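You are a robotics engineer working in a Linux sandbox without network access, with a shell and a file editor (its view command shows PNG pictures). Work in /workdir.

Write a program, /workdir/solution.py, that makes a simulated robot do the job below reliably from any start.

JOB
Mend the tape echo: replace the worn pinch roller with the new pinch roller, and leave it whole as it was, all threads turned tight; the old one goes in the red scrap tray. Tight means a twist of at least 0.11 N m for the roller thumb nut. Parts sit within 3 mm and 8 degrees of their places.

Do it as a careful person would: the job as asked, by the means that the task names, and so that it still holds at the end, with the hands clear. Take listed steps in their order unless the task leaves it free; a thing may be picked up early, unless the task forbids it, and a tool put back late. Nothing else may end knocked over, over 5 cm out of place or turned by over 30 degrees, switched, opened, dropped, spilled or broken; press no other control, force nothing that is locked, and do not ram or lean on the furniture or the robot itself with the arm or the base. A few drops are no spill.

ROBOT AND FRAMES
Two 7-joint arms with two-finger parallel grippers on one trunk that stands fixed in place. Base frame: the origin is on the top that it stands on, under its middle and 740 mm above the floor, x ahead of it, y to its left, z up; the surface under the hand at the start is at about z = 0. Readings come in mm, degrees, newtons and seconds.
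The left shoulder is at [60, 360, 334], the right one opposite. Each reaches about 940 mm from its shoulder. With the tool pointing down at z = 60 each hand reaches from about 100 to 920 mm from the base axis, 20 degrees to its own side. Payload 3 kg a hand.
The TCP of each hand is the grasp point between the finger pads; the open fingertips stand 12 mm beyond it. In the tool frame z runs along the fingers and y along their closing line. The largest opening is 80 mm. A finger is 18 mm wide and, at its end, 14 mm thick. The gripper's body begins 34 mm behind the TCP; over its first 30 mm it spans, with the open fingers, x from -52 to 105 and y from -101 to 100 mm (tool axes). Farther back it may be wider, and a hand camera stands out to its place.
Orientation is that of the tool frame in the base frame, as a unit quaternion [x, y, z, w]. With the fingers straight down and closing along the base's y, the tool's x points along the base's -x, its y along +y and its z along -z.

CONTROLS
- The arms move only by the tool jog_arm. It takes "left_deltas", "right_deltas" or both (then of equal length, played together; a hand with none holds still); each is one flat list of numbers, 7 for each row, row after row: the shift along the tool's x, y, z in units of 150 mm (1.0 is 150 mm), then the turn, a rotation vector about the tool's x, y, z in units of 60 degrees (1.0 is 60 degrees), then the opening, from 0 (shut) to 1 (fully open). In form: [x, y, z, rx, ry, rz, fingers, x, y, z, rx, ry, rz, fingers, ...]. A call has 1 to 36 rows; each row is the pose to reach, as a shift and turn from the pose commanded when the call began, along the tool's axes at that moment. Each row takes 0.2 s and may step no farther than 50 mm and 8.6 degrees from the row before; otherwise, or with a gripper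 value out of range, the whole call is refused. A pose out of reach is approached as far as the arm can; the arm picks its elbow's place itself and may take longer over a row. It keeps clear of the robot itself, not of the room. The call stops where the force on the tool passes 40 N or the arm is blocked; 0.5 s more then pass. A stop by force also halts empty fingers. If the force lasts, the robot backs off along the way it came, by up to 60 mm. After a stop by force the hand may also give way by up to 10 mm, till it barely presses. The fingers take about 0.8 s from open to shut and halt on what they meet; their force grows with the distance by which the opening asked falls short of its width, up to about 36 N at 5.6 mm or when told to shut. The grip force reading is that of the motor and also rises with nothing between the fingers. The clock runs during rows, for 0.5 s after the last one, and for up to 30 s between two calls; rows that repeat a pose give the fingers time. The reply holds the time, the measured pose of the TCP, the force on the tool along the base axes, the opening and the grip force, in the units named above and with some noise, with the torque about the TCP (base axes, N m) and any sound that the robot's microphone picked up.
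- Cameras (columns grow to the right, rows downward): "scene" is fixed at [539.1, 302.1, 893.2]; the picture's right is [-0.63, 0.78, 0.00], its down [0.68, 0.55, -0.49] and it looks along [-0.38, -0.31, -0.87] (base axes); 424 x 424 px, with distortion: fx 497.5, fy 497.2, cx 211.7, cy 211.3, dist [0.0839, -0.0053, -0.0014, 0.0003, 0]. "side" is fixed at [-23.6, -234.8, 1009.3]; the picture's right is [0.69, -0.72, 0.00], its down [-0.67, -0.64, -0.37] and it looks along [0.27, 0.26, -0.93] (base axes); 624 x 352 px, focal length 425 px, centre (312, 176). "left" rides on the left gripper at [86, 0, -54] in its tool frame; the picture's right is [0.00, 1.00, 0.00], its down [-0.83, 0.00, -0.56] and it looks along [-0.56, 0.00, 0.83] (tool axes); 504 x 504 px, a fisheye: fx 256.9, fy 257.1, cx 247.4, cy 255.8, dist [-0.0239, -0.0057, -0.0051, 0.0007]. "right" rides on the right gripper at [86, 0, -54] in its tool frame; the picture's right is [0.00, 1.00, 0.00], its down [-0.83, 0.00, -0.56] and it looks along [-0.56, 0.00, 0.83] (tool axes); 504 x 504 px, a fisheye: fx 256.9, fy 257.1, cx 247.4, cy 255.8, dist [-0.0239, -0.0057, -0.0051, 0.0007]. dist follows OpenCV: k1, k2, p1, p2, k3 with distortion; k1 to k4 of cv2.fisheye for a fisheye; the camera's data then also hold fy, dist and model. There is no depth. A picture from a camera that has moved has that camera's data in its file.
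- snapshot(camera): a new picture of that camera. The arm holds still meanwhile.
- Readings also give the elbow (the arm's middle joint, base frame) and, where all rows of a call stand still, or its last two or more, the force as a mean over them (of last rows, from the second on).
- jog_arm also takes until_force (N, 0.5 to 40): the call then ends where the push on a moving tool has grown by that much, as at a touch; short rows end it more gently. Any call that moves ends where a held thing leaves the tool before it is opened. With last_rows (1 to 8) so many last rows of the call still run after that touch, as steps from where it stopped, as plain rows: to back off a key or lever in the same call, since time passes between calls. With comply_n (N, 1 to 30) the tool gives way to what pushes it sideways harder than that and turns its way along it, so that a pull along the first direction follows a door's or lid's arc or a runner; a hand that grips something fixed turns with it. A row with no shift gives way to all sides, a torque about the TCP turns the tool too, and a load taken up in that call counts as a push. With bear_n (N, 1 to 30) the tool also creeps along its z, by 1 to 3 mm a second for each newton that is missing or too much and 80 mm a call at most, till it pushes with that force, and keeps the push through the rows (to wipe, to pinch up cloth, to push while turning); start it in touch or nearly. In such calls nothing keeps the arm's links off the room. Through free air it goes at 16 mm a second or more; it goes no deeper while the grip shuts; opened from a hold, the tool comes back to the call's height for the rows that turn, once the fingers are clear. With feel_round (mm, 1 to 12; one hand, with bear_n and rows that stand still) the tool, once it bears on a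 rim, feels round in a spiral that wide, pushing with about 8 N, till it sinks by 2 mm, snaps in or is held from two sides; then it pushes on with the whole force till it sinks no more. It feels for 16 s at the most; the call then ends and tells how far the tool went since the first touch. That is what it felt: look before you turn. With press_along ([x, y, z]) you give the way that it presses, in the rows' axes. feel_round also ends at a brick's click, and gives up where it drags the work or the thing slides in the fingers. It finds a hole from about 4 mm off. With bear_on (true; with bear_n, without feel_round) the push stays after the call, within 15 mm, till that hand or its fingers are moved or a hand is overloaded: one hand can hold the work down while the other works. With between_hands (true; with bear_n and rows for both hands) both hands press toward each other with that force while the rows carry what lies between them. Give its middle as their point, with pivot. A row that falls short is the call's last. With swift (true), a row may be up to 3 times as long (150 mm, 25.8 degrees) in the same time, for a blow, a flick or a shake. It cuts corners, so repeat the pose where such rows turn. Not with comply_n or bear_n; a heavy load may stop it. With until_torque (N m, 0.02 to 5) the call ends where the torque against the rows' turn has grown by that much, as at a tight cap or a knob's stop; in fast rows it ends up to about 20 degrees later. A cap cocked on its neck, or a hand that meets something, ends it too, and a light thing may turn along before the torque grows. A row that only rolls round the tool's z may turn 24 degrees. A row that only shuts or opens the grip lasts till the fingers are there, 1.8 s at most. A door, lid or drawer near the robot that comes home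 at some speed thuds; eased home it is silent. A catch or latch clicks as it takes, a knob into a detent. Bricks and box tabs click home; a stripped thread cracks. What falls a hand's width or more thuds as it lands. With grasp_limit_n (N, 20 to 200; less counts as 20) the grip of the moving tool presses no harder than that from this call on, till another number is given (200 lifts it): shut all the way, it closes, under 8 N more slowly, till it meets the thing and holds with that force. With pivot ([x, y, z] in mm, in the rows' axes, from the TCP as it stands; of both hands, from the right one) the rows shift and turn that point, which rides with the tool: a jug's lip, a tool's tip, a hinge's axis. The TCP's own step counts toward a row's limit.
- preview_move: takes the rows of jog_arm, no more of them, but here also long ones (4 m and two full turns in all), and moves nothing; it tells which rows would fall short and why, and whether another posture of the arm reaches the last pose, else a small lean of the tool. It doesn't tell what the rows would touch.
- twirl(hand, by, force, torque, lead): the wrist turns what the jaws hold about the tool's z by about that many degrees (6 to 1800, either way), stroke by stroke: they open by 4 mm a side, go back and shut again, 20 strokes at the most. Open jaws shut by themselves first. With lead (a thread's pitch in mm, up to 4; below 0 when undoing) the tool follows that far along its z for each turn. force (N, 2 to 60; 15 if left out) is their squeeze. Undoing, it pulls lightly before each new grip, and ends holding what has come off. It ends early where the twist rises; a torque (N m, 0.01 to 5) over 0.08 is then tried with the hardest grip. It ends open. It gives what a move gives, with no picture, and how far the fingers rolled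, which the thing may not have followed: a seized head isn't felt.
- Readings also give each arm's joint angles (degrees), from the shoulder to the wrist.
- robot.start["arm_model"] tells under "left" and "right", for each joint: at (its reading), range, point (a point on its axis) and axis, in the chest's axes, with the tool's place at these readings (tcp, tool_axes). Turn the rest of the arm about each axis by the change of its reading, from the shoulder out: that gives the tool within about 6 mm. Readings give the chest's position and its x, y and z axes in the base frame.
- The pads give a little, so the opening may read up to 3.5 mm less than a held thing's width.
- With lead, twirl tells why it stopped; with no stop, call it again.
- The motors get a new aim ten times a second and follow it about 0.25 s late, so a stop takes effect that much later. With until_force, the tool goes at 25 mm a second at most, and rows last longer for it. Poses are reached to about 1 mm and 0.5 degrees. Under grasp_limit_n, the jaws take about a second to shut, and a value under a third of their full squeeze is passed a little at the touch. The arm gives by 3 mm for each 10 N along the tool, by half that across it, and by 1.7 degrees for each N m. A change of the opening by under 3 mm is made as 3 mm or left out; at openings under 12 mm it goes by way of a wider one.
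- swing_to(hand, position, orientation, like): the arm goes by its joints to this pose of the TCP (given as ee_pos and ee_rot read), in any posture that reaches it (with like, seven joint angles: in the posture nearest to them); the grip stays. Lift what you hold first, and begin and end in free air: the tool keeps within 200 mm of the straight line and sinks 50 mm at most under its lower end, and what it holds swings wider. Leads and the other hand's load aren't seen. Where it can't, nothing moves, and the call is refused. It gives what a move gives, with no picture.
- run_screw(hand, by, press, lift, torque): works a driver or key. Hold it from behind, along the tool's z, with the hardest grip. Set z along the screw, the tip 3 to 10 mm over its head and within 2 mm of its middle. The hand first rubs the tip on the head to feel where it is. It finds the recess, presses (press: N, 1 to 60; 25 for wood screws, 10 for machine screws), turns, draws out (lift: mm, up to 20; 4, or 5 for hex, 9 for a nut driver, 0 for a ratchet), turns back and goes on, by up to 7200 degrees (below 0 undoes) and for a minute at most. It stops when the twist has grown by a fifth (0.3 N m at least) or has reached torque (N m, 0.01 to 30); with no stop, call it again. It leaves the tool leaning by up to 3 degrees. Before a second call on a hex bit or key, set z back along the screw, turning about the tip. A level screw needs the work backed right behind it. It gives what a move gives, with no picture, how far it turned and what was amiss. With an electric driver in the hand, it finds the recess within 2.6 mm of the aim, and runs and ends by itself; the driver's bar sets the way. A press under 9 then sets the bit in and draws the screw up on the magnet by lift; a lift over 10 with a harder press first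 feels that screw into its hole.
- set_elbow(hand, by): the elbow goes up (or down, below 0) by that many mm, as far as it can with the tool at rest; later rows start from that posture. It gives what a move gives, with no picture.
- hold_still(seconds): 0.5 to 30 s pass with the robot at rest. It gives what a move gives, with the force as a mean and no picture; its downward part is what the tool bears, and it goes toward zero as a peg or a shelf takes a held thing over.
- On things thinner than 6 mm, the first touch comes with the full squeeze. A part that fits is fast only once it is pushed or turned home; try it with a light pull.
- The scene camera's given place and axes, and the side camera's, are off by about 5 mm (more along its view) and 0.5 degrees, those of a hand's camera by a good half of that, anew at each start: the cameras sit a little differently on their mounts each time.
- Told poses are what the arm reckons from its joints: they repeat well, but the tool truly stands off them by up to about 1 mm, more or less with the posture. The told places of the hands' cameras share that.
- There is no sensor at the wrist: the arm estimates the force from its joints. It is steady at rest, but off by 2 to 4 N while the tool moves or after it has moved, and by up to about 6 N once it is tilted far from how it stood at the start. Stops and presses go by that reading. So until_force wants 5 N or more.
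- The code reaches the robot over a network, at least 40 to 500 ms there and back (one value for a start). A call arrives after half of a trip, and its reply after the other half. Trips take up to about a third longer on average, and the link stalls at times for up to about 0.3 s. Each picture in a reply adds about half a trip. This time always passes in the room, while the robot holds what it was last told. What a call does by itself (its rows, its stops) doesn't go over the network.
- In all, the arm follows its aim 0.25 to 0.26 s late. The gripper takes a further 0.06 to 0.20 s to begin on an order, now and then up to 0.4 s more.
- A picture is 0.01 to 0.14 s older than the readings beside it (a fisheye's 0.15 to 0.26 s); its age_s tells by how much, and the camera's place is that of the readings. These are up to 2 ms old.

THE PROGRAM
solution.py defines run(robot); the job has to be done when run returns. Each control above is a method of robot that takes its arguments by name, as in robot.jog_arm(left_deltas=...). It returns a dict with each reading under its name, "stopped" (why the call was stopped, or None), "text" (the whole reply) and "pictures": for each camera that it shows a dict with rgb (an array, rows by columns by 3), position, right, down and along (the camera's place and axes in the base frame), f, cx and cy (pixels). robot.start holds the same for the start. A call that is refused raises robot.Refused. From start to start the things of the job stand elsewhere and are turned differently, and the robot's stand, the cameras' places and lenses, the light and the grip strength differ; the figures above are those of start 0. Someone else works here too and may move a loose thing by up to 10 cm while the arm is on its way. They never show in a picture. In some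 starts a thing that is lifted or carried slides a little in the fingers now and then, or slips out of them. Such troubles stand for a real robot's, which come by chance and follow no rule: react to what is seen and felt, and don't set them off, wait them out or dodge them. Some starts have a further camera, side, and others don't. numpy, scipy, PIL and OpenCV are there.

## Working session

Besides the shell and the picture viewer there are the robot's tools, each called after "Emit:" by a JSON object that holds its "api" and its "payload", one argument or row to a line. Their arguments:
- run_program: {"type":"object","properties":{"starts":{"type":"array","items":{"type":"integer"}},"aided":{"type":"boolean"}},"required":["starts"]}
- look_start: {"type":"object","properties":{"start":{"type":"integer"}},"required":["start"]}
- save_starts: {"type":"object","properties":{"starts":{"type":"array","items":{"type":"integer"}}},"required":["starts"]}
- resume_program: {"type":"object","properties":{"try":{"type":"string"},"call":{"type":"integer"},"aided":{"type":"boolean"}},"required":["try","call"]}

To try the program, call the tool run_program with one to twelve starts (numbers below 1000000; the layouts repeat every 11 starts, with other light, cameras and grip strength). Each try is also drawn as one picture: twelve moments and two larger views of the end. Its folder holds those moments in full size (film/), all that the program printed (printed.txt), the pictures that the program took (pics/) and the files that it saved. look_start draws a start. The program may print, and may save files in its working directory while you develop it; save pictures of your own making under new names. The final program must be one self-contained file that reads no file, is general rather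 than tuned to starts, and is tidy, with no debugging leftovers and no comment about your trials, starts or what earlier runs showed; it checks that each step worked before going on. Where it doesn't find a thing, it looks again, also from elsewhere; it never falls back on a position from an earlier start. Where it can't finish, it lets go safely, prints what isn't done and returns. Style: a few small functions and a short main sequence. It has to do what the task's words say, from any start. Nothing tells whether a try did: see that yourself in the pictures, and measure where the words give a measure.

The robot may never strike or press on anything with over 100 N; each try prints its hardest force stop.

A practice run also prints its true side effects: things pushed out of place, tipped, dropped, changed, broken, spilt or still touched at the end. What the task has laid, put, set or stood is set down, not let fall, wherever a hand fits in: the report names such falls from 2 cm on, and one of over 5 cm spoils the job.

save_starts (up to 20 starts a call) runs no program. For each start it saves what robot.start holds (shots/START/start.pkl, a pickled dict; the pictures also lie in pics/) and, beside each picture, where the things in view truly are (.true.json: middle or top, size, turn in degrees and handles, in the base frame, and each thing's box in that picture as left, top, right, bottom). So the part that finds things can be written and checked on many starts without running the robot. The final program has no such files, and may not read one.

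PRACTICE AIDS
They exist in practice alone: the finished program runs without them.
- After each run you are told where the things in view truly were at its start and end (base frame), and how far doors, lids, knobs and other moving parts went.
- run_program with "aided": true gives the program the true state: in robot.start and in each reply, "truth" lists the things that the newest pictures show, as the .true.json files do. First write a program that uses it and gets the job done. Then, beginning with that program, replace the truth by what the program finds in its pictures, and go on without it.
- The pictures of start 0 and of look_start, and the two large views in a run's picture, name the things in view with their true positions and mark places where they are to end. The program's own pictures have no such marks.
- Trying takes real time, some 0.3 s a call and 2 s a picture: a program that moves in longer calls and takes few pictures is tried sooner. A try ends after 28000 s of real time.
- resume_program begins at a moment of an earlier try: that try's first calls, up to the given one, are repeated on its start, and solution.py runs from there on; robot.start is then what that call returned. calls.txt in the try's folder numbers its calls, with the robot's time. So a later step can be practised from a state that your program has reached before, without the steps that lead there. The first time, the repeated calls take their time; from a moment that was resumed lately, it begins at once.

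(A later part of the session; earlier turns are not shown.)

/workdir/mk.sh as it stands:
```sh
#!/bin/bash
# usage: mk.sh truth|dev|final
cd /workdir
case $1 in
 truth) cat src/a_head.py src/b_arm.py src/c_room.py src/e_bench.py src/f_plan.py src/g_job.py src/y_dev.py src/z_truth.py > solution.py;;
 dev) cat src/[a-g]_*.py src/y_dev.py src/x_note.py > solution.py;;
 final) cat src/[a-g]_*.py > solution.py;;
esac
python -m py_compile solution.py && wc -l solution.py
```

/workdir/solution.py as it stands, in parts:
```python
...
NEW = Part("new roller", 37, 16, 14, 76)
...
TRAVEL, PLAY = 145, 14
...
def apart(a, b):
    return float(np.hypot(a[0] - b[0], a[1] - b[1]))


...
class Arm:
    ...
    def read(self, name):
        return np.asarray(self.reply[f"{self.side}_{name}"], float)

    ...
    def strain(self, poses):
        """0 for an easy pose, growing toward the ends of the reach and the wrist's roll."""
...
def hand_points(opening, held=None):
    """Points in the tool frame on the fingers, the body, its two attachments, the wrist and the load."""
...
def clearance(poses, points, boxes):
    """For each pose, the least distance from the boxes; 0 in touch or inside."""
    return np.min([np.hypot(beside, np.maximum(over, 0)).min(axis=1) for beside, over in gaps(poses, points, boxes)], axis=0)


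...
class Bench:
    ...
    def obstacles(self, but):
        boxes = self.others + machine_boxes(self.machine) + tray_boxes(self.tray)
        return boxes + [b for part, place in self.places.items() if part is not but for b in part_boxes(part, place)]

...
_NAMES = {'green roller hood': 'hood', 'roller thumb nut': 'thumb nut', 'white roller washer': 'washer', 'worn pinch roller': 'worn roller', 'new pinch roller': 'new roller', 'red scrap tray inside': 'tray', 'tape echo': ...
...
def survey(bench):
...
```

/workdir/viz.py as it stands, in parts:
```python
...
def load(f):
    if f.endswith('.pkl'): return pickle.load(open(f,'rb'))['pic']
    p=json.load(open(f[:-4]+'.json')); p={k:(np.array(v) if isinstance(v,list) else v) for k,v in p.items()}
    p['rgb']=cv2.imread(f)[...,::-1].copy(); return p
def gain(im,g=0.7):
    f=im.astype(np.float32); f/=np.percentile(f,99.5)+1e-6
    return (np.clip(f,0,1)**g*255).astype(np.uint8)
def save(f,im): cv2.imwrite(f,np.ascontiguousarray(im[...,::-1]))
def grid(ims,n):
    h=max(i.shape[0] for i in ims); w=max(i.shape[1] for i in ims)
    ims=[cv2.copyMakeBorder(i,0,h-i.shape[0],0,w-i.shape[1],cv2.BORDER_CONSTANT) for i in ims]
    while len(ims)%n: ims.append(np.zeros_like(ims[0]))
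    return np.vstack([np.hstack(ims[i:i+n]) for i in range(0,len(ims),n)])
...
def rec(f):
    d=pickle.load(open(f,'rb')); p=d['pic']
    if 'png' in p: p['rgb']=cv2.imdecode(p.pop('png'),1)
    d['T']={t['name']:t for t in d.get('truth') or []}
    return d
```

```bash
cd /workdir; cat src/y_dev.py src/z_truth.py tmp/fake.py viz.py
```

```text
# ================================================================ dev harness
import pickle as _pk, sys as _sys, traceback as _tb
np.set_printoptions(precision=1, suppress=True, linewidth=250)
_NAMES = {'green roller hood': 'hood', 'roller thumb nut': 'thumb nut', 'white roller washer': 'washer', 'worn pinch roller': 'worn roller', 'new pinch roller': 'new roller', 'red scrap tray inside': 'tray', 'tape echo': 'echo', 'tape echo leaflet': 'leaflet'}
def log(*a):
    with open('log.txt', 'a') as f: print(*a, file=f)
class _Spy:
    def __init__(s, robot):
        s._r, s.start, s.Refused, s.n, s.truth, s.seen = robot, robot.start, robot.Refused, 0, {}, {}
        s._note(robot.start)
    def _note(s, r):
        s.seen = {_NAMES.get(t['name'], t['name']): t for t in r.get('truth') or []}
        for k, t in s.seen.items():
            o = s.truth.get(k)
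            if o != t: log('      T', k, t.get('centre', t.get('top')), 'yaw', t.get('yaw'), 'tilt', t.get('tilt'), t.get('foot_top_z'))
            s.truth[k] = t
    def __getattr__(s, name):
        def call(**kw):
            who = [f.name for f in _tb.extract_stack()[:-1] if f.name not in ('<lambda>', '<module>', 'call', 'run', '_run', '_run_code', '_run_module_as_main', 'follow', 'bring', '<genexpr>')][-4:]
            try: r = getattr(s._r, name)(**kw)
            except s.Refused as e:
                log('REFUSED', name, e); raise
            s.n += 1
            args = {k: (len(v) // 7 if k.endswith('deltas') else v) for k, v in kw.items()}
            if name == 'snapshot':
                p = dict(r['pictures'][kw['camera']]); p['png'] = cv2.imencode('.png', p.pop('rgb'))[1]
                side = kw['camera']
                _pk.dump(dict(pic=p, truth=r.get('truth'), who=who, side=side, last=s.__dict__.get('last_' + side), note=s.__dict__.get('note')), open('p%03d.pkl' % s.n, 'wb'))
                log(s.n, 'snap', side, '>'.join(who), s.__dict__.get('note', ''))
            elif name == 'preview_move':
                log(s.n, 'preview', args, r['text'][:200].replace('\n', ' | ') if 'short' in r['text'] else 'ok')
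            else:
                side = kw.get('hand') or ('left' if 'left_deltas' in kw else 'right')
                R = Rotation.from_quat(r[side + '_ee_rot']).as_matrix()
                s.__dict__['last_' + side] = {k[len(side) + 1:]: v for k, v in r.items() if k.startswith(side)}
                extra = {k: v for k, v in r.items() if 'rolled' in k or 'first touch' in k or 'heard' in k or 'sound' in k}
                log(s.n, 't%.0f' % r['time'], '>'.join(who), name[:5], side[0], {k: v for k, v in args.items() if k != 'hand'}, np.array(r[side + '_ee_pos']), 'y%.1f p%.1f' % (np.degrees(np.arctan2(-R[0, 1], R[1, 1])), -np.degrees(np.arcsin(R[2, 0]))),
                    'op', r[side + '_opening'], 'g', r[side + '_finger_force'], 'F', r[side + '_wrist_force'], 'q', np.round(r[side + '_joint angles']).astype(int), extra or '', (r['stopped'] or '')[:140])
            if 'truth' in r: s._note(r)
            return r
        return call
_run = run
def run(robot):
    try: _run(_Spy(robot))
    except Exception:
        log(_tb.format_exc()); raise


def true_place(t, part):
    return np.array([*t['centre'][:2], t['foot_top_z'][0], t['yaw'] + 90 if part is HOOD else 0], float)
def survey(bench):
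    rb = bench.robot
    for arm in bench.arms: arm.rest()
    for arm, ys in zip(bench.arms, ((300, 0), (-300,))):
        for y in ys:
            pose = np.array([392., y, 400, 0, -20]); arm.follow([pose], step=45); rb.snapshot(camera=arm.side)
        arm.rest()
    T = rb.truth
    hood = true_place(T['hood'], HOOD); bench.places[HOOD] = hood
    bench.places[NEW] = true_place(T['new roller'], NEW)
    bench.machine = np.array([*in_base(hood[[0, 1, 3]], [-6, 0]), hood[3]])
    bench.tray = np.array([*T['tray']['top'][:2], T['tray']['yaw']])
    l = T['leaflet']; lf = np.array([*in_base(np.array([*l['centre'][:2], l['yaw'] + 90]), [-96, 0]), l['yaw'] + 90])
    bench.others = leaflet_boxes(lf)
    for n in ('enamel mug', 'duct tape', 'pen pot', 'insulating tape'):
        if n in T: bench.others.append(box(np.array([*T[n]['centre'][:2], 0]), -55, 55, -55, 55, 100))
    for p in (NUT, WASHER, WORN): bench.places[p] = bench.seat(p)
    g = np.stack(np.meshgrid(np.arange(60, 600, 15), np.arange(-600, 450, 15)), -1).reshape(-1, 2).astype(float)
    d = np.min([np.linalg.norm(np.maximum(np.abs(in_frame(b, g)) - b[3:5], 0), axis=1) for b in bench.obstacles(None) + bench.trunk], axis=0)
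    bench.bare = list(g[d > 80])
    def cost(arm): return sum(holding_poses(bench, arm, p, q, YAWS, 0)[0].shape[0] * 0 + arm.strain(holding_poses(bench, arm, p, q, YAWS, 0)[0]).min() for p, q in ((NUT, bench.seat(NUT)), (NUT, bench.on_cover(NUT)), (WASHER, bench.on_cover(WASHER)), (NEW, bench.on_cover(NEW))))
    log('costs', [cost(a) for a in bench.arms])
    bench.main = min(bench.arms, key=cost)
    arm = bench.main
    for dy, z in ((0, 200), (-80, 170), (80, 170), (0, 170)):
        travel(bench, arm, np.array([*hood[:2], z, hood[3] + dy + 35 * arm.out * -1, 0])); rb.note = ('calib',); rb.snapshot(camera=arm.side)
def find(bench, arm, part):
    rb = bench.robot; rb.note = ('find', part.name, bench.places[part], bench.machine)
    rb.snapshot(camera=arm.side)
    if part.name not in rb.seen:
        log('NOT SEEN', part.name)
        arm.follow([raised(arm.pose, 300)]); rb.snapshot(camera=arm.side)
        if part.name not in rb.seen: rb.snapshot(camera='scene')
        if part.name not in rb.seen: raise Trouble('lost ' + part.name)
    t = rb.seen[part.name]
    if 'tray' in rb.truth: bench.tray = np.array([*rb.truth['tray']['top'][:2], rb.truth['tray']['yaw']])
    if 20 < t['tilt'] < 160: raise Trouble('tilted ' + part.name)
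    p = true_place(t, part)
    if part is NUT and apart(p, bench.machine) < 3: bench.machine[:2] = p[:2]
    return p
import sys,json,glob,pickle,time,os
os.chdir('/workdir/tmp')
exec(open('/workdir/solution.py').read())
class Rb: 
    Refused=Exception
for i in range(11):
    rb=Rb(); rb.start=pickle.load(open(f'/workdir/shots/{i}/start.pkl','rb'))
    rb.truth={_NAMES.get(t['name'],t['name']):t for f in glob.glob(f'/workdir/shots/{i}/pics/*.true.json') for t in json.load(open(f))['things']}
    rb.snapshot=lambda **k:None
    Arm.follow=lambda s,way,**k:(setattr(s,'pose',way[-1]),True)[1] if len(way) else True
    Arm.can_follow=lambda s,way:True
    Arm.rest=lambda s:setattr(s,'pose',np.array([340,390*s.out,620,0,0.]))
    b=Bench(rb); t=time.time(); survey(b)
    print(i,b.main.side,'machine',b.machine,'%.1f'%(time.time()-t))
    for part,aim in ((HOOD,'aside'),(NUT,'aside'),(WASHER,'aside'),(WORN,'tray'),(NEW,'seat'),(WASHER,'seat'),(NUT,'seat'),(HOOD,'seat')):
        for k in range(3):
            t=time.time(); leg=next_leg(b,part,goals_for(b,part,aim)); leg.arm.pose=leg.take+0.2; l2=next_leg(b,part,goals_for(b,part,aim),leg.arm)
            w=np.array(way_between(b,leg.arm,leg.take,l2.give,part))
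            if part in (HOOD,WORN,NEW) and not (part is HOOD and aim=='seat'): print('    ',part.name,leg.arm.side,'%.2f'%leg.cost,leg.take,l2.give,'%.1fs'%(time.time()-t),np.round(w[::2,2]-part.grip).astype(int))
            b.places[part]=l2.goal; leg.arm.pose=l2.give
            if arrived(b,part,aim): break
import numpy as np, cv2, pickle, json
def project(p, X):
    X=np.asarray(X,float); d=X-np.array(p['position'])
    x,y,z=d@np.array(p['right']),d@np.array(p['down']),d@np.array(p['along'])
    k=np.array(p.get('dist',[0]*5)); fy=p.get('fy',p['f'])
    if p.get('model')=='fisheye':
        r=np.hypot(x,y); t=np.arctan2(r,z); t2=t*t
        s=t*(1+t2*(k[0]+t2*(k[1]+t2*(k[2]+t2*k[3]))))/np.maximum(r,1e-9)
        u,v=x*s,y*s
    else:
        a,b=x/z,y/z; r2=a*a+b*b; s=1+r2*(k[0]+r2*(k[1]+r2*k[4]))
        u=a*s+2*k[2]*a*b+k[3]*(r2+2*a*a); v=b*s+k[2]*(r2+2*b*b)+2*k[3]*a*b
    return np.stack([p['f']*u+p['cx'],fy*v+p['cy']],-1)
def plane(p,o,ex,ey,w,h,res):
    gx,gy=np.meshgrid(np.arange(-w/2,w/2,res),np.arange(-h/2,h/2,res))
    X=np.array(o,float)+gx[...,None]*np.array(ex,float)+gy[...,None]*np.array(ey,float)
    uv=project(p,X).astype(np.float32)
    return cv2.remap(p['rgb'],uv[...,0],uv[...,1],cv2.INTER_CUBIC)
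def persp(p,target,fov,n=700,up=(0,0,1)):
    c=np.array(p['position']); a=np.array(target,float)-c; a/=np.linalg.norm(a)
    r=np.cross(a,up); r/=np.linalg.norm(r); d=np.cross(a,r)
    w=2*np.tan(np.radians(fov/2))*100
    return plane(p,c+100*a,r,d,w,w,w/n)[:n,:n]
def load(f):
    if f.endswith('.pkl'): return pickle.load(open(f,'rb'))['pic']
    p=json.load(open(f[:-4]+'.json')); p={k:(np.array(v) if isinstance(v,list) else v) for k,v in p.items()}
    p['rgb']=cv2.imread(f)[...,::-1].copy(); return p
def gain(im,g=0.7):
    f=im.astype(np.float32); f/=np.percentile(f,99.5)+1e-6
    return (np.clip(f,0,1)**g*255).astype(np.uint8)
def save(f,im): cv2.imwrite(f,np.ascontiguousarray(im[...,::-1]))
def grid(ims,n):
    h=max(i.shape[0] for i in ims); w=max(i.shape[1] for i in ims)
    ims=[cv2.copyMakeBorder(i,0,h-i.shape[0],0,w-i.shape[1],cv2.BORDER_CONSTANT) for i in ims]
    while len(ims)%n: ims.append(np.zeros_like(ims[0]))
    return np.vstack([np.hstack(ims[i:i+n]) for i in range(0,len(ims),n)])
def ruled(p,o,ex,ey,w,h,res,step=20,g=0.6):
    im=gain(plane(p,o,ex,ey,w,h,res),g).copy()
    for k in range(-int(w/2)//step*step,int(w/2),step):
        x=int((w/2+k)/res); cv2.putText(im,str(k),(x-10,12),0,0.35,(255,255,0))
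        for j in range(-int(h/2)//step*step,int(h/2),step): cv2.circle(im,(x,int((h/2+j)/res)),1,(255,0,0),-1)
    for j in range(-int(h/2)//step*step,int(h/2),step): cv2.putText(im,str(j),(2,int((h/2+j)/res)+4),0,0.35,(255,255,0))
    return im
def rec(f):
    d=pickle.load(open(f,'rb')); p=d['pic']
    if 'png' in p: p['rgb']=cv2.imdecode(p.pop('png'),1)
    d['T']={t['name']:t for t in d.get('truth') or []}
    return d
```

```bash
cd /workdir; ./mk.sh truth; cat > tmp/l2.py <<'EOF'
import sys,json,glob,pickle,time,os
os.chdir('/workdir/tmp')
exec(open('/workdir/solution.py').read())
class Rb: 
    Refused=Exception
for i in (2,9):
    rb=Rb(); rb.start=pickle.load(open(f'/workdir/shots/{i}/start.pkl','rb'))
    rb.truth={_NAMES.get(t['name'],t['name']):t for f in glob.glob(f'/workdir/shots/{i}/pics/*.true.json') for t in json.load(open(f))['things']}
    rb.snapshot=lambda **k:None
    Arm.follow=lambda s,way,**k:(setattr(s,'pose',way[-1]),True)[1] if len(way) else True
    Arm.can_follow=lambda s,way:True
    Arm.rest=lambda s:setattr(s,'pose',np.array([340,390*s.out,620,0,0.]))
    b=Bench(rb); survey(b)
    print(b.machine,b.places[NEW], [a.shoulder for a in b.arms])
    for arm in b.arms:
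      for pitch in (0,-15,-30,15):
        place=b.places[NEW]; part=NEW
        yaws=np.arange(-180,180,6.)
        z = place[2] + part.grip + 7 * abs(np.sin(np.radians(pitch)))
        poses = np.array([[*place[:2], z, yaw, pitch] for yaw in yaws])
        boxes = [x for x in b.obstacles(part) + b.trunk if x[5] > place[2] + 1 and apart(x, place) < 500]
        room = clearance(poses, hand_points(part.width + PLAY), boxes)
        s=arm.strain(poses)
        print(arm.side,pitch,[(int(y),round(r,1),round(t,1)) for y,r,t in zip(yaws,room.tolist(),s.tolist()) if r>0 and t<4])
    for y in (30,36,42,48):
        poses=np.array([[*place[:2],14,y,0]])
        print(y,[(k,round(float(clearance(poses,hand_points(51),[x])[0]),1)) for k,x in enumerate(boxes) if clearance(poses,hand_points(51),[x])[0]<8], len(boxes))
    for k,x in enumerate(boxes): 
        if apart(x,place)<250: print(k,x)
EOF
python tmp/l2.py
```

```text
635 solution.py
[256.   38.4   6. ] [116.   8.   0.   0.] [array([ 60.1, 360. , 334.1]), array([  60.1, -360. ,  334.1])]
left 0 []
left -15 []
left -30 []
left 15 []
right 0 []
right -15 []
right -30 []
right 15 []
30 [(24, 0.0)] 33
36 [(24, 0.0)] 33
42 [(24, 0.0), (25, 4.6)] 33
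48 [(9, 2.9), (24, 0.0), (25, 0.0)] 33
9 [277.1 105.9   6.   94.  138.   62. ]
10 [176.5 125.5   6.   10.   60.   45. ]
11 [333.9 130.    6.   25.  103.   72. ]
12 [263.1 162.3   6.   20.   67.5  80. ]
13 [280.9  41.    6.    3.    3.   95. ]
14 [256.   38.4   6.    3.    3.  110. ]
19 [262.   39.    6.    9.9   9.9 139. ]
20 [262.  39.   6.  38.  46. 123.]
21 [256.   38.4   6.   10.8  10.8 113. ]
22 [256.   38.4   6.   11.7  11.7 100. ]
23 [256.   38.4   6.   16.7  16.7  92. ]
24 [-25.   0.   0.  95.  30. 107.]
25 [ 0.  0.  0. 50. 50. 50.]
26 [-30.   0.   0.  50.  22. 900.]
[ 271.1 -215.8    8. ] [121. -70.   0.   0.] [array([ 60. , 360.1, 334.1]), array([  60. , -359.9,  334.1])]
left 0 [(-180, 1.0, 0.0), (-174, 1.0, 0.0), (-168, 1.0, 0.0), (-12, 4.5, 0.0), (-6, 8.0, 0.0), (0, 8.6, 0.0), (6, 9.8, 0.1), (12, 8.5, 0.4)]
left -15 [(-180, 4.2, 0.0), (-174, 1.3, 0.0)]
left -30 []
left 15 [(0, 4.2, 0.0), (6, 1.3, 0.1)]
right 0 [(-12, 4.5, 1.5), (-6, 8.0, 1.4), (0, 8.6, 1.4), (6, 9.8, 1.4), (12, 8.5, 1.4), (150, 1.0, 1.4), (156, 1.0, 1.4), (162, 1.0, 1.4), (168, 1.0, 1.4), (174, 1.0, 1.4)]
right -15 [(168, 0.4, 1.2), (174, 1.7, 1.3)]
right -30 []
right 15 [(0, 4.2, 1.4), (6, 1.3, 1.6)]
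30 [(9, 4.1), (10, 3.0), (24, 0.0), (25, 1.4)] 33
36 [(9, 0.0), (10, 3.0), (24, 0.0), (25, 0.0)] 33
42 [(9, 0.0), (10, 3.0), (24, 0.0), (25, 0.0)] 33
48 [(9, 0.0), (10, 3.0), (24, 0.0), (25, 0.0)] 33
9 [ 289.7 -147.6    8.    94.   138.    62. ]
10 [ 188.5 -131.5    8.    10.    60.    45. ]
11 [ 345.7 -121.5    8.    25.   103.    72. ]
12 [273.8 -91.7   8.   20.   67.5  80. ]
13 [ 295.8 -212.4    8.     3.     3.    95. ]
14 [ 271.1 -215.8    8.     3.     3.   110. ]
15 [ 91.2  98.  -92.    3.   55.   35. ]
16 [145.  148.2  -2.    3.   55.   35. ]
18 [ 41.  151.8 178.    3.   55.   35. ]
19 [ 277.  -215.     8.     9.9    9.9  139. ]
20 [ 277. -215.    8.   38.   46.  123.]
21 [ 271.1 -215.8    8.    10.8   10.8  113. ]
22 [ 271.1 -215.8    8.    11.7   11.7  100. ]
23 [ 271.1 -215.8    8.    16.7   16.7   92. ]
24 [-25.   0.   0.  95.  30. 107.]
25 [ 0.  0.  0. 50. 50. 50.]
26 [-30.   0.   0.  50.  22. 900.]
```

View /workdir/shots/2/pics/000_scene.png

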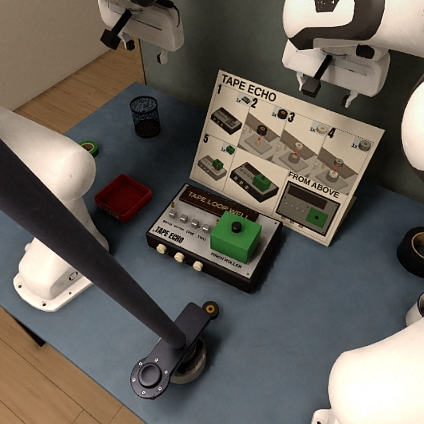

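```bash
cd /workdir; grep -n "new roller" runs/010_start24/log.txt | cut -c1-220 | head -20; ls runs/010_start24/*.pkl | tr '\n' ' '; grep -n snap runs/010_start24/log.txt | cut -c1-120 | head -60
```

```text
2:      T new roller [116.0, 8.0, 8.0] yaw -71.0 tilt 0 [0.0, 16.0]
207:165 snap right _run_code>bring>take>find ('find', 'new roller', array([116.,   8.,   0.,   0.]), array([256.,  38.,   6.]))
235:193 snap left _run_code>bring>take>find ('find', 'new roller', array([116.,   8.,   0.,   0.]), array([256.,  38.,   6.]))
256:214 snap right _run_code>bring>take>find ('find', 'new roller', array([116.,   8.,   0.,   0.]), array([256.,  38.,   6.]))
262:      T new roller [116.0, 7.0, 8.0] yaw -71.0 tilt 0 [0.0, 16.0]
264:      T new roller [116.0, 7.0, 140.0] yaw -71.0 tilt 0 [132.0, 148.0]
266:      T new roller [256.0, 38.0, 140.0] yaw -82.0 tilt 0 [132.0, 148.0]
268:      T new roller [256.0, 38.0, 139.0] yaw -83.0 tilt 0 [130.0, 147.0]
269:223 snap right _run_code>bring>slide_on>slide_in_hand ('held', 'new roller', None, array([256.,  38.,   6.]))
270:      T new roller [256.0, 38.0, 139.0] yaw -83.0 tilt 0 [131.0, 147.0]
274:      T new roller [256.0, 38.0, 138.0] yaw -83.0 tilt 0 [130.0, 146.0]
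277:      T new roller [256.0, 38.0, 139.0] yaw -83.0 tilt 0 [131.0, 147.0]
279:      T new roller [256.0, 38.0, 122.0] yaw -82.0 tilt 0 [114.0, 130.0]
281:      T new roller [256.0, 39.0, 84.0] yaw -82.0 tilt 0 [76.0, 92.0]
284:232 snap right _run_module_as_main>_run_code>bring>find ('find', 'new roller', array([256.,  38.,  76.,   6.]), array([256.,  38.,   6.]))
308:      T new roller [256.0, 38.0, 84.0] yaw -82.0 tilt 0 [76.0, 92.0]
runs/010_start24/p020.pkl runs/010_start24/p022.pkl runs/010_start24/p033.pkl runs/010_start24/p043.pkl runs/010_start24/p047.pkl runs/010_start24/p052.pkl runs/010_start24/p056.pkl runs/010_start24/p061.pkl runs/010_start24/p074.pkl runs/010_start24/p079.pkl runs/010_start24/p097.pkl runs/010_start24/p102.pkl runs/010_start24/p116.pkl runs/010_start24/p121.pkl runs/010_start24/p133.pkl runs/010_start24/p150.pkl runs/010_start24/p161.pkl runs/010_start24/p165.pkl runs/010_start24/p193.pkl runs/010_start24/p214.pkl runs/010_start24/p223.pkl runs/010_start24/p232.pkl runs/010_start24/p237.pkl runs/010_start24/p246.pkl runs/010_start24/p252.pkl runs/010_start24/p257.pkl runs/010_start24/p264.pkl runs/010_start24/p277.pkl runs/010_start24/p282.pkl runs/010_start24/p289.pkl runs/010_start24/p295.pkl 27:20 snap left _run_module_as_main>_run_code>survey 
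29:22 snap left _run_module_as_main>_run_code>survey 
42:33 snap right _run_module_as_main>_run_code>survey 
53:43 snap right _run_module_as_main>_run_code>survey ('calib',)
57:47 snap right _run_module_as_main>_run_code>survey ('calib',)
62:52 snap right _run_module_as_main>_run_code>survey ('calib',)
66:56 snap right _run_module_as_main>_run_code>survey ('calib',)
71:61 snap right _run_code>bring>take>find ('find', 'hood', array([262.,  39.,  62.,   6.]), array([256. ,  38.4,   6. ]
89:74 snap right _run_module_as_main>_run_code>bring>find ('find', 'hood', array([ 330., -120.,    0.,    6.]), array([2
96:79 snap right _run_code>bring>take>find ('find', 'thumb nut', array([256. ,  38.4, 101. ,   6. ]), array([256. ,  38.
123:97 snap right _run_module_as_main>_run_code>bring>find ('find', 'thumb nut', array([341. ,  62.4,  72. ,   6. ]), ar
128:102 snap right _run_code>bring>take>find ('find', 'washer', array([256. ,  38.4,  92. ,   6. ]), array([256.,  38., 
147:116 snap right _run_module_as_main>_run_code>bring>find ('find', 'washer', array([334.7, 121.7,  72. ,   6. ]), arra
152:121 snap right _run_code>bring>take>find ('find', 'worn roller', array([256. ,  38.4,  76. ,   6. ]), array([256.,  
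171:133 snap right _run_module_as_main>_run_code>bring>find ('find', 'worn roller', array([327.4, 191.3,  72. ,   6. ]),
188:150 snap right _run_code>bring>take>find ('find', 'worn roller', array([327., 192.,  72.,   0.]), array([256.,  38.,
203:161 snap right _run_module_as_main>_run_code>bring>find ('find', 'worn roller', array([246., 380.,   4.,   0.]), arr
207:165 snap right _run_code>bring>take>find ('find', 'new roller', array([116.,   8.,   0.,   0.]), array([256.,  38., 
235:193 snap left _run_code>bring>take>find ('find', 'new roller', array([116.,   8.,   0.,   0.]), array([256.,  38.,  
256:214 snap right _run_code>bring>take>find ('find', 'new roller', array([116.,   8.,   0.,   0.]), array([256.,  38., 
269:223 snap right _run_code>bring>slide_on>slide_in_hand ('held', 'new roller', None, array([256.,  38.,   6.]))
284:232 snap right _run_module_as_main>_run_code>bring>find ('find', 'new roller', array([256.,  38.,  76.,   6.]), arra
289:237 snap right _run_code>bring>take>find ('find', 'washer', array([335., 122.,  72.,   0.]), array([256.,  38.,   6.
301:246 snap right _run_code>bring>slide_on>slide_in_hand ('held', 'washer', None, array([256.,  38.,   6.]))
312:252 snap right _run_module_as_main>_run_code>bring>find ('find', 'washer', array([256.,  38.,  92.,   6.]), array([2
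317:257 snap right _run_code>bring>take>find ('find', 'thumb nut', array([341.,  62.,  72.,   0.]), array([256.,  38.,  
328:264 snap right _run_code>bring>slide_on>slide_in_hand ('held', 'thumb nut', None, array([256.,  38.,   6.]))
350:277 snap right _run_module_as_main>_run_code>bring>find ('find', 'thumb nut', array([256.,  38., 101.,   6.]), array
355:282 snap right _run_code>bring>take>find ('find', 'hood', array([ 330., -120.,    0.,    6.]), array([256.,  38.,   
366:289 snap right _run_code>bring>slide_on>slide_in_hand ('held', 'hood', None, array([256.,  38.,   6.]))
372:292 t733 _run_module_as_main>_run_code>bring>slide_on jog_a r {'right_deltas': 5, 'bear_n': 8, 'feel_round': 4} [261
376:295 snap right _run_module_as_main>_run_code>bring>find ('find', 'hood', array([262. ,  38.6,  62. ,   6. ]), array(
```

```bash
cd /workdir; sed -n 200,264p runs/010_start24/log.txt | cut -c1-260; python - <<'EOF'
import viz,numpy as np
ims=[viz.gain(viz.rec(f'runs/010_start24/p{n}.pkl')['pic']['rgb']) for n in ('022','165','193','214')]
viz.save('tmp/a.png',viz.grid(ims,2))
EOF
```

```text
158 t376 bring>set_down>lower>follow jog_a r {'right_deltas': 2, 'until_force': 6} [245.7 380.3  17.3] y42.1 p0.0 op 36.7 g 34.5 F [1.1, 0.6, -0.9] q [ 47  79  54  59 -60  66  55]  stopped in row 2 (right hand): the force on the tool changed by as much as was 
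159 t377 bring>let_go>grip>follow jog_a r {'right_deltas': 2} [245.7 380.3  17.3] y42.1 p0.0 op 50.8 g 0.2 F [1.0, 0.8, -1.3] q [ 47  79  54  59 -60  66  55]  
160 t378 _run_code>bring>let_go>follow jog_a r {'right_deltas': 3} [245.8 380.   47.1] y42.1 p0.0 op 50.8 g 0.1 F [2.3, -1.0, -2.1] q [ 46  76  54  62 -59  67  55]  
161 snap right _run_module_as_main>_run_code>bring>find ('find', 'worn roller', array([246., 380.,   4.,   0.]), array([256.,  38.,   6.]))
162 preview {'right_deltas': 11} ok
163 t385 bring>take>travel>follow jog_a r {'right_deltas': 22} [245.9 380.7 365.6] y42.1 p-0.1 op 50.8 g 0.0 F [1.0, 0.1, -1.3] q [ 58  61  62  33 -51 100  45]  
164 t386 bring>take>travel>follow jog_a r {'right_deltas': 2} [244.3 380.  372.8] y42.2 p0.0 op 50.8 g 0.1 F [0.4, -0.1, -1.7] q [ 63  62  58  24 -51 103  42]  
165 snap right _run_code>bring>take>find ('find', 'new roller', array([116.,   8.,   0.,   0.]), array([256.,  38.,   6.]))
166 preview {'right_deltas': 12} right hand would fall short: row 3, 4, 5, 6, 7, 8, 9, 10, 11 (row 3: the arm would meet the other arm; short by 18.0 mm and 0.0 degrees; another posture of the arm reaches the last pose)
167 preview {'right_deltas': 12} right hand would fall short: row 3, 4, 5, 6, 7, 8, 9, 10, 11, 12 (row 3: the arm would meet the other arm; short by 70.0 mm and 27.0 degrees; another posture of the arm reaches the last pose)
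168 preview {'right_deltas': 14} right hand would fall short: row 3, 4, 5, 6, 7, 8, 9, 10, 11 (row 3: the arm would meet the other arm; short by 18.0 mm and 0.0 degrees; another posture of the arm reaches the last pose)
169 preview {'right_deltas': 12} right hand would fall short: row 3, 4, 5, 6, 7, 8, 9, 10, 11, 12 (row 3: the arm would meet the other arm; short by 64.0 mm and 19.0 degrees; another posture of the arm reaches the last pose)
170 preview {'right_deltas': 14} right hand would fall short: row 3, 4, 5, 6, 7, 8, 9, 10, 11 (row 3: the arm would meet the other arm; short by 15.0 mm and 1.0 degrees; another posture of the arm reaches the last pose)
171 preview {'right_deltas': 14} right hand would fall short: row 3, 4, 5, 6, 7, 8, 9, 10, 11, 12, 13, 14 (row 3: the arm would meet the other arm; short by 70.0 mm and 27.0 degrees; another posture of the arm reaches the last pose)
172 preview {'right_deltas': 12} right hand would fall short: row 3, 4, 5, 6, 7, 8, 9, 10, 11, 12 (row 3: the arm would meet the other arm; short by 60.0 mm and 14.0 degrees; another posture of the arm reaches the last pose)
173 preview {'right_deltas': 12} right hand would fall short: row 3, 4, 5, 6, 7, 8, 9, 10, 11, 12 (row 3: the arm would meet the other arm; short by 70.0 mm and 29.0 degrees; another posture of the arm reaches the last pose)
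174 preview {'right_deltas': 14} right hand would fall short: row 4, 5, 6, 7, 8, 9, 10 (row 4: the arm would meet the other arm; short by 75.0 mm and 5.0 degrees; another posture of the arm reaches the last pose)
175 t389 next_leg>make_way_for>rest>follow jog_a r {'right_deltas': 1} [244.7 380.1 373.9] y42.2 p0.0 op 50.8 g 0.1 F [-0.9, -1.6, 0.4] q [ 62  62  58  26 -51 103  42]  
176 t390 next_leg>make_way_for>rest>follow jog_a r {'right_deltas': 1} [244.2 380.2 373.4] y42.2 p-0.0 op 50.8 g 0.1 F [0.1, 0.1, 0.3] q [ 60  61  60  30 -50 102  44]  
177 t392 next_leg>make_way_for>rest>follow jog_a r {'right_deltas': 2} [253.3 298.5 395.7] y38.1 p0.4 op 50.8 g 0.0 F [0.4, -0.1, -2.4] q [ 28  45  74  74 -43  90  57]  
178 t393 next_leg>make_way_for>rest>follow jog_a r {'right_deltas': 2} [261.3 218.5 418.4] y33.7 p0.1 op 50.8 g 0.0 F [2.4, -2.6, -0.6] q [  5  36  87  92 -37  86  60]  
179 t394 next_leg>make_way_for>rest>follow jog_a r {'right_deltas': 2} [269.  136.8 441.6] y29.4 p-0.1 op 50.8 g 0.1 F [1.4, 1.3, -1.8] q [-20  35 106 106 -33  86  62]  
180 t395 next_leg>make_way_for>rest>follow jog_a r {'right_deltas': 2} [278.8  55.8 464.1] y25.1 p0.2 op 50.8 g 0.0 F [0.9, 0.5, -0.1] q [-39  42 122 115 -35  90  66]  
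181 t396 next_leg>make_way_for>rest>follow jog_a r {'right_deltas': 2} [287.1 -25.6 488.1] y21.1 p-0.2 op 50.8 g 0.0 F [1.0, 0.9, -1.0] q [-50  52 133 121 -35  98  70]  
182 t397 next_leg>make_way_for>rest>follow jog_a r {'right_deltas': 2} [ 296.  -106.5  510. ] y16.9 p0.1 op 50.8 g 0.0 F [1.3, -1.6, -0.1] q [-60  60 141 124 -35 106  70]  
183 t399 next_leg>make_way_for>rest>follow jog_a r {'right_deltas': 2} [ 303.9 -173.6  532.2] y12.9 p0.2 op 50.8 g 0.1 F [1.9, -0.1, -2.1] q [-66  66 146 124 -34 113  70]  stopped in row 2 (right hand): the arm was blocked (upper arm on something outside); the
184 t402 next_leg>make_way_for>rest>follow jog_a r {'right_deltas': 3} [ 308.7 -176.9  535. ] y12.1 p0.2 op 50.8 g 0.1 F [0.8, -0.3, -1.5] q [-66  66 145 123 -35 114  70]  stopped in row 2 (right hand): the arm was blocked (upper arm on something outside); the
185 t404 next_leg>make_way_for>rest>follow jog_a r {'right_deltas': 4} [ 312.1 -181.5  539.1] y11.4 p0.3 op 50.8 g 0.1 F [1.3, -1.2, -0.1] q [-67  65 146 123 -35 114  70]  stopped in row 2 (right hand): the arm was blocked (upper arm on something outside); the
186 t406 next_leg>make_way_for>rest>follow jog_a r {'right_deltas': 6} [ 313.1 -198.   542.6] y11.0 p0.3 op 50.8 g 0.0 F [1.5, -0.4, -0.3] q [-68  67 147 123 -35 116  69]  stopped in row 2 (right hand): the arm was blocked (upper arm on something outside); the
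187 t408 next_leg>make_way_for>rest>follow jog_a r {'right_deltas': 6} [ 312.7 -186.5  542.4] y11.1 p0.3 op 50.8 g 0.0 F [0.4, -0.3, -1.3] q [-68  65 146 122 -34 115  70]  stopped in row 2 (right hand): the arm was blocked (upper arm on something outside); the
188 preview {'left_deltas': 16} ok
189 t409 bring>take>travel>follow jog_a l {'left_deltas': 1} [330.3 428.8 599.1] y0.0 p0.1 op 51.0 g 0.1 F [-0.6, 0.2, -1.7] q [ -3 -44  -6 117  -4 106  -8]  
190 t414 bring>take>travel>follow jog_a l {'left_deltas': 22} [137.   28.4 183.2] y-5.4 p-27.6 op 51.0 g 0.0 F [-0.2, 1.4, 1.4] q [ 20 -18  48 155  43  62  30]  
191 t415 bring>take>travel>follow jog_a l {'left_deltas': 2} [116.4   7.8 145.1] y-5.9 p-29.9 op 51.0 g 0.0 F [0.1, 0.3, 0.6] q [ 19  -6  53 154  42  52  32]  
192 t420 take>travel>lower>follow jog_a l {'left_deltas': 20, 'until_force': 12} [116.4   7.7  47.8] y-5.9 p-29.9 op 51.0 g 0.1 F [0.5, 0.7, 0.9] q [ 24  20  45 154  27  28  38]  
193 snap left _run_code>bring>take>find ('find', 'new roller', array([116.,   8.,   0.,   0.]), array([256.,  38.,   6.]))
194 t421 bring>take>settle>follow jog_a l {'left_deltas': 1} [116.4   7.8  47.8] y-5.8 p-29.8 op 51.0 g 0.0 F [0.5, 0.5, 0.7] q [ 24  20  45 154  27  28  38]  
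195 t422 bring>take>settle>follow jog_a l {'left_deltas': 1} [115.9   8.4  47.6] y-6.5 p-30.2 op 51.0 g 0.1 F [0.3, 0.5, 0.3] q [ 25  20  45 153  26  29  38]  
196 t424 bring>take>lower>follow jog_a l {'left_deltas': 7, 'until_force': 12} [115.6   7.8  35.4] y-6.3 p-30.1 op 51.0 g 0.0 F [-0.6, 0.3, 0.2] q [ 26  23  43 153  24  27  39]  stopped in row 5 (left hand): the force on the tool changed by as much as was aske
197 t425 bring>take>lower>follow jog_a l {'left_deltas': 4, 'until_force': 12} [114.8   7.6  33. ] y-6.1 p-29.3 op 51.0 g 0.0 F [-1.9, 0.1, 3.3] q [ 27  24  42 153  24  25  39]  stopped in row 3 (left hand): the force on the tool changed by as much as was aske
198 t426 take>let_go>grip>follow jog_a l {'left_deltas': 2} [114.9   7.8  32.9] y-6.3 p-29.2 op 51.0 g 0.2 F [-3.4, -1.1, 3.9] q [ 27  24  42 153  24  25  39]  
199 t427 bring>take>let_go>follow jog_a l {'left_deltas': 3} [116.4   8.6  61.9] y-6.0 p-29.8 op 51.0 g 0.0 F [1.3, 0.6, 0.0] q [ 23  17  47 154  28  31  37]  
200 t429 next_leg>make_way_for>rest>follow jog_a l {'left_deltas': 4} [116.5   8.1 169.5] y-6.0 p-29.7 op 51.0 g 0.1 F [0.5, 0.0, 0.6] q [ 20 -12  52 153  44  58  32]  
201 t431 next_leg>make_way_for>rest>follow jog_a l {'left_deltas': 4} [118.5   8.1 330.5] y-5.9 p-29.7 op 51.0 g 0.1 F [1.3, 0.8, 0.6] q [ 23 -33  39 143  41  89  37]  
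202 t432 next_leg>make_way_for>rest>follow jog_a l {'left_deltas': 2} [155.2  42.6 368.3] y-5.0 p-25.9 op 51.0 g 0.0 F [1.0, 1.0, -0.6] q [ 21 -38  32 142  36  94  35]  
203 t433 next_leg>make_way_for>rest>follow jog_a l {'left_deltas': 2} [206.4  72.5 407.2] y-4.5 p-21.4 op 51.0 g 0.0 F [0.9, 0.6, -0.2] q [ 18 -39  27 138  28  97  31]  
204 t434 next_leg>make_way_for>rest>follow jog_a l {'left_deltas': 2} [265.4 123.4 445.9] y-3.2 p-16.8 op 51.0 g 0.0 F [0.1, 0.1, 0.2] q [ 14 -39  20 134  20  99  26]  
205 t435 next_leg>make_way_for>rest>follow jog_a l {'left_deltas': 3} [319.3 198.6 484.5] y-2.8 p-13.0 op 51.0 g 0.0 F [0.7, 0.1, 0.3] q [ 10 -38  12 129  11 101  18]  
206 t437 next_leg>make_way_for>rest>follow jog_a l {'left_deltas': 3} [348.3 290.1 523. ] y-1.6 p-8.3 op 51.0 g 0.0 F [0.0, 0.2, -1.1] q [  7 -40   3 126   3 102   8]  
207 t438 next_leg>make_way_for>rest>follow jog_a l {'left_deltas': 3} [348.  371.2 562. ] y-1.0 p-4.2 op 51.0 g 0.0 F [-0.5, -0.5, -1.1] q [  5 -42  -4 121  -3 105   0]  
208 t439 next_leg>make_way_for>rest>follow jog_a l {'left_deltas': 2} [330.  429.6 600.2] y-0.1 p-0.0 op 51.0 g 0.0 F [-0.1, -0.4, -1.0] q [  3 -44  -9 117  -6 107  -5]  
209 t440 next_leg>make_way_for>rest>follow jog_a l {'left_deltas': 1} [329.9 429.5 600.2] y-0.1 p-0.1 op 51.0 g 0.0 F [-0.3, -0.6, -1.0] q [  3 -44  -9 117  -6 107  -5]  
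210 preview {'right_deltas': 12} ok
211 t441 bring>take>travel>follow jog_a r {'right_deltas': 1} [ 312.6 -186.7  542.4] y11.1 p0.6 op 50.8 g 0.1 F [0.2, 1.9, -1.7] q [-68  66 146 122 -35 115  70]  
212 t445 bring>take>travel>follow jog_a r {'right_deltas': 18} [115.1   7.4 145. ] y41.9 p0.0 op 50.8 g 0.1 F [1.6, 0.4, -2.0] q [-24  42  95 156 -62  50  82]  
213 t450 take>travel>lower>follow jog_a r {'right_deltas': 21, 'until_force': 12} [115.7   8.5  44.6] y41.9 p0.0 op 50.8 g 0.0 F [0.7, 0.0, -0.5] q [ -1  43  65 152 -81  38  94]  
214 snap right _run_code>bring>take>find ('find', 'new roller', array([116.,   8.,   0.,   0.]), array([256.,  38.,   6.]))
215 t451 bring>take>settle>follow jog_a r {'right_deltas': 1} [115.6   8.6  44.5] y41.9 p0.1 op 50.8 g 0.0 F [1.7, 1.4, -1.2] q [ -1  44  66 151 -81  40  94]  
216 t452 bring>take>settle>follow jog_a r {'right_deltas': 1} [115.7   8.6  44.4] y41.9 p0.1 op 50.8 g 0.0 F [1.8, 1.3, -1.3] q [ -1  44  66 151 -81  40  94]  
217 t453 bring>take>settle>follow jog_a r {'right_deltas': 1} [116.4   8.   44.5] y41.9 p0.1 op 50.8 g 0.0 F [2.2, 1.7, -1.9] q [ -1  44  66 151 -81  40  94]  
218 t455 bring>take>lower>follow jog_a r {'right_deltas': 7, 'until_force': 12} [116.3   7.4  13.2] y41.9 p0.0 op 50.8 g 0.1 F [0.9, 0.5, -1.9] q [  4  47  59 149 -88  39  98]  
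219 t457 bring>take>grip>follow jog_a r {'right_deltas': 2} [116.4   7.4  13.5] y41.9 p-0.3 op 37.0 g 35.0 F [0.4, -0.9, -1.0] q [  4  47  59 149 -87  39  97]  
      T new roller [116.0, 7.0, 8.0] yaw -71.0 tilt 0 [0.0, 16.0]
220 t459 bring>slide_on>travel>follow jog_a r {'right_deltas': 9} [116.5   7.1 145.2] y41.9 p-0.3 op 37.0 g 34.9 F [1.7, -1.3, -2.2] q [-24  42  95 156 -61  49  81]  
      T new roller [116.0, 7.0, 140.0] yaw -71.0 tilt 0 [132.0, 148.0]
```

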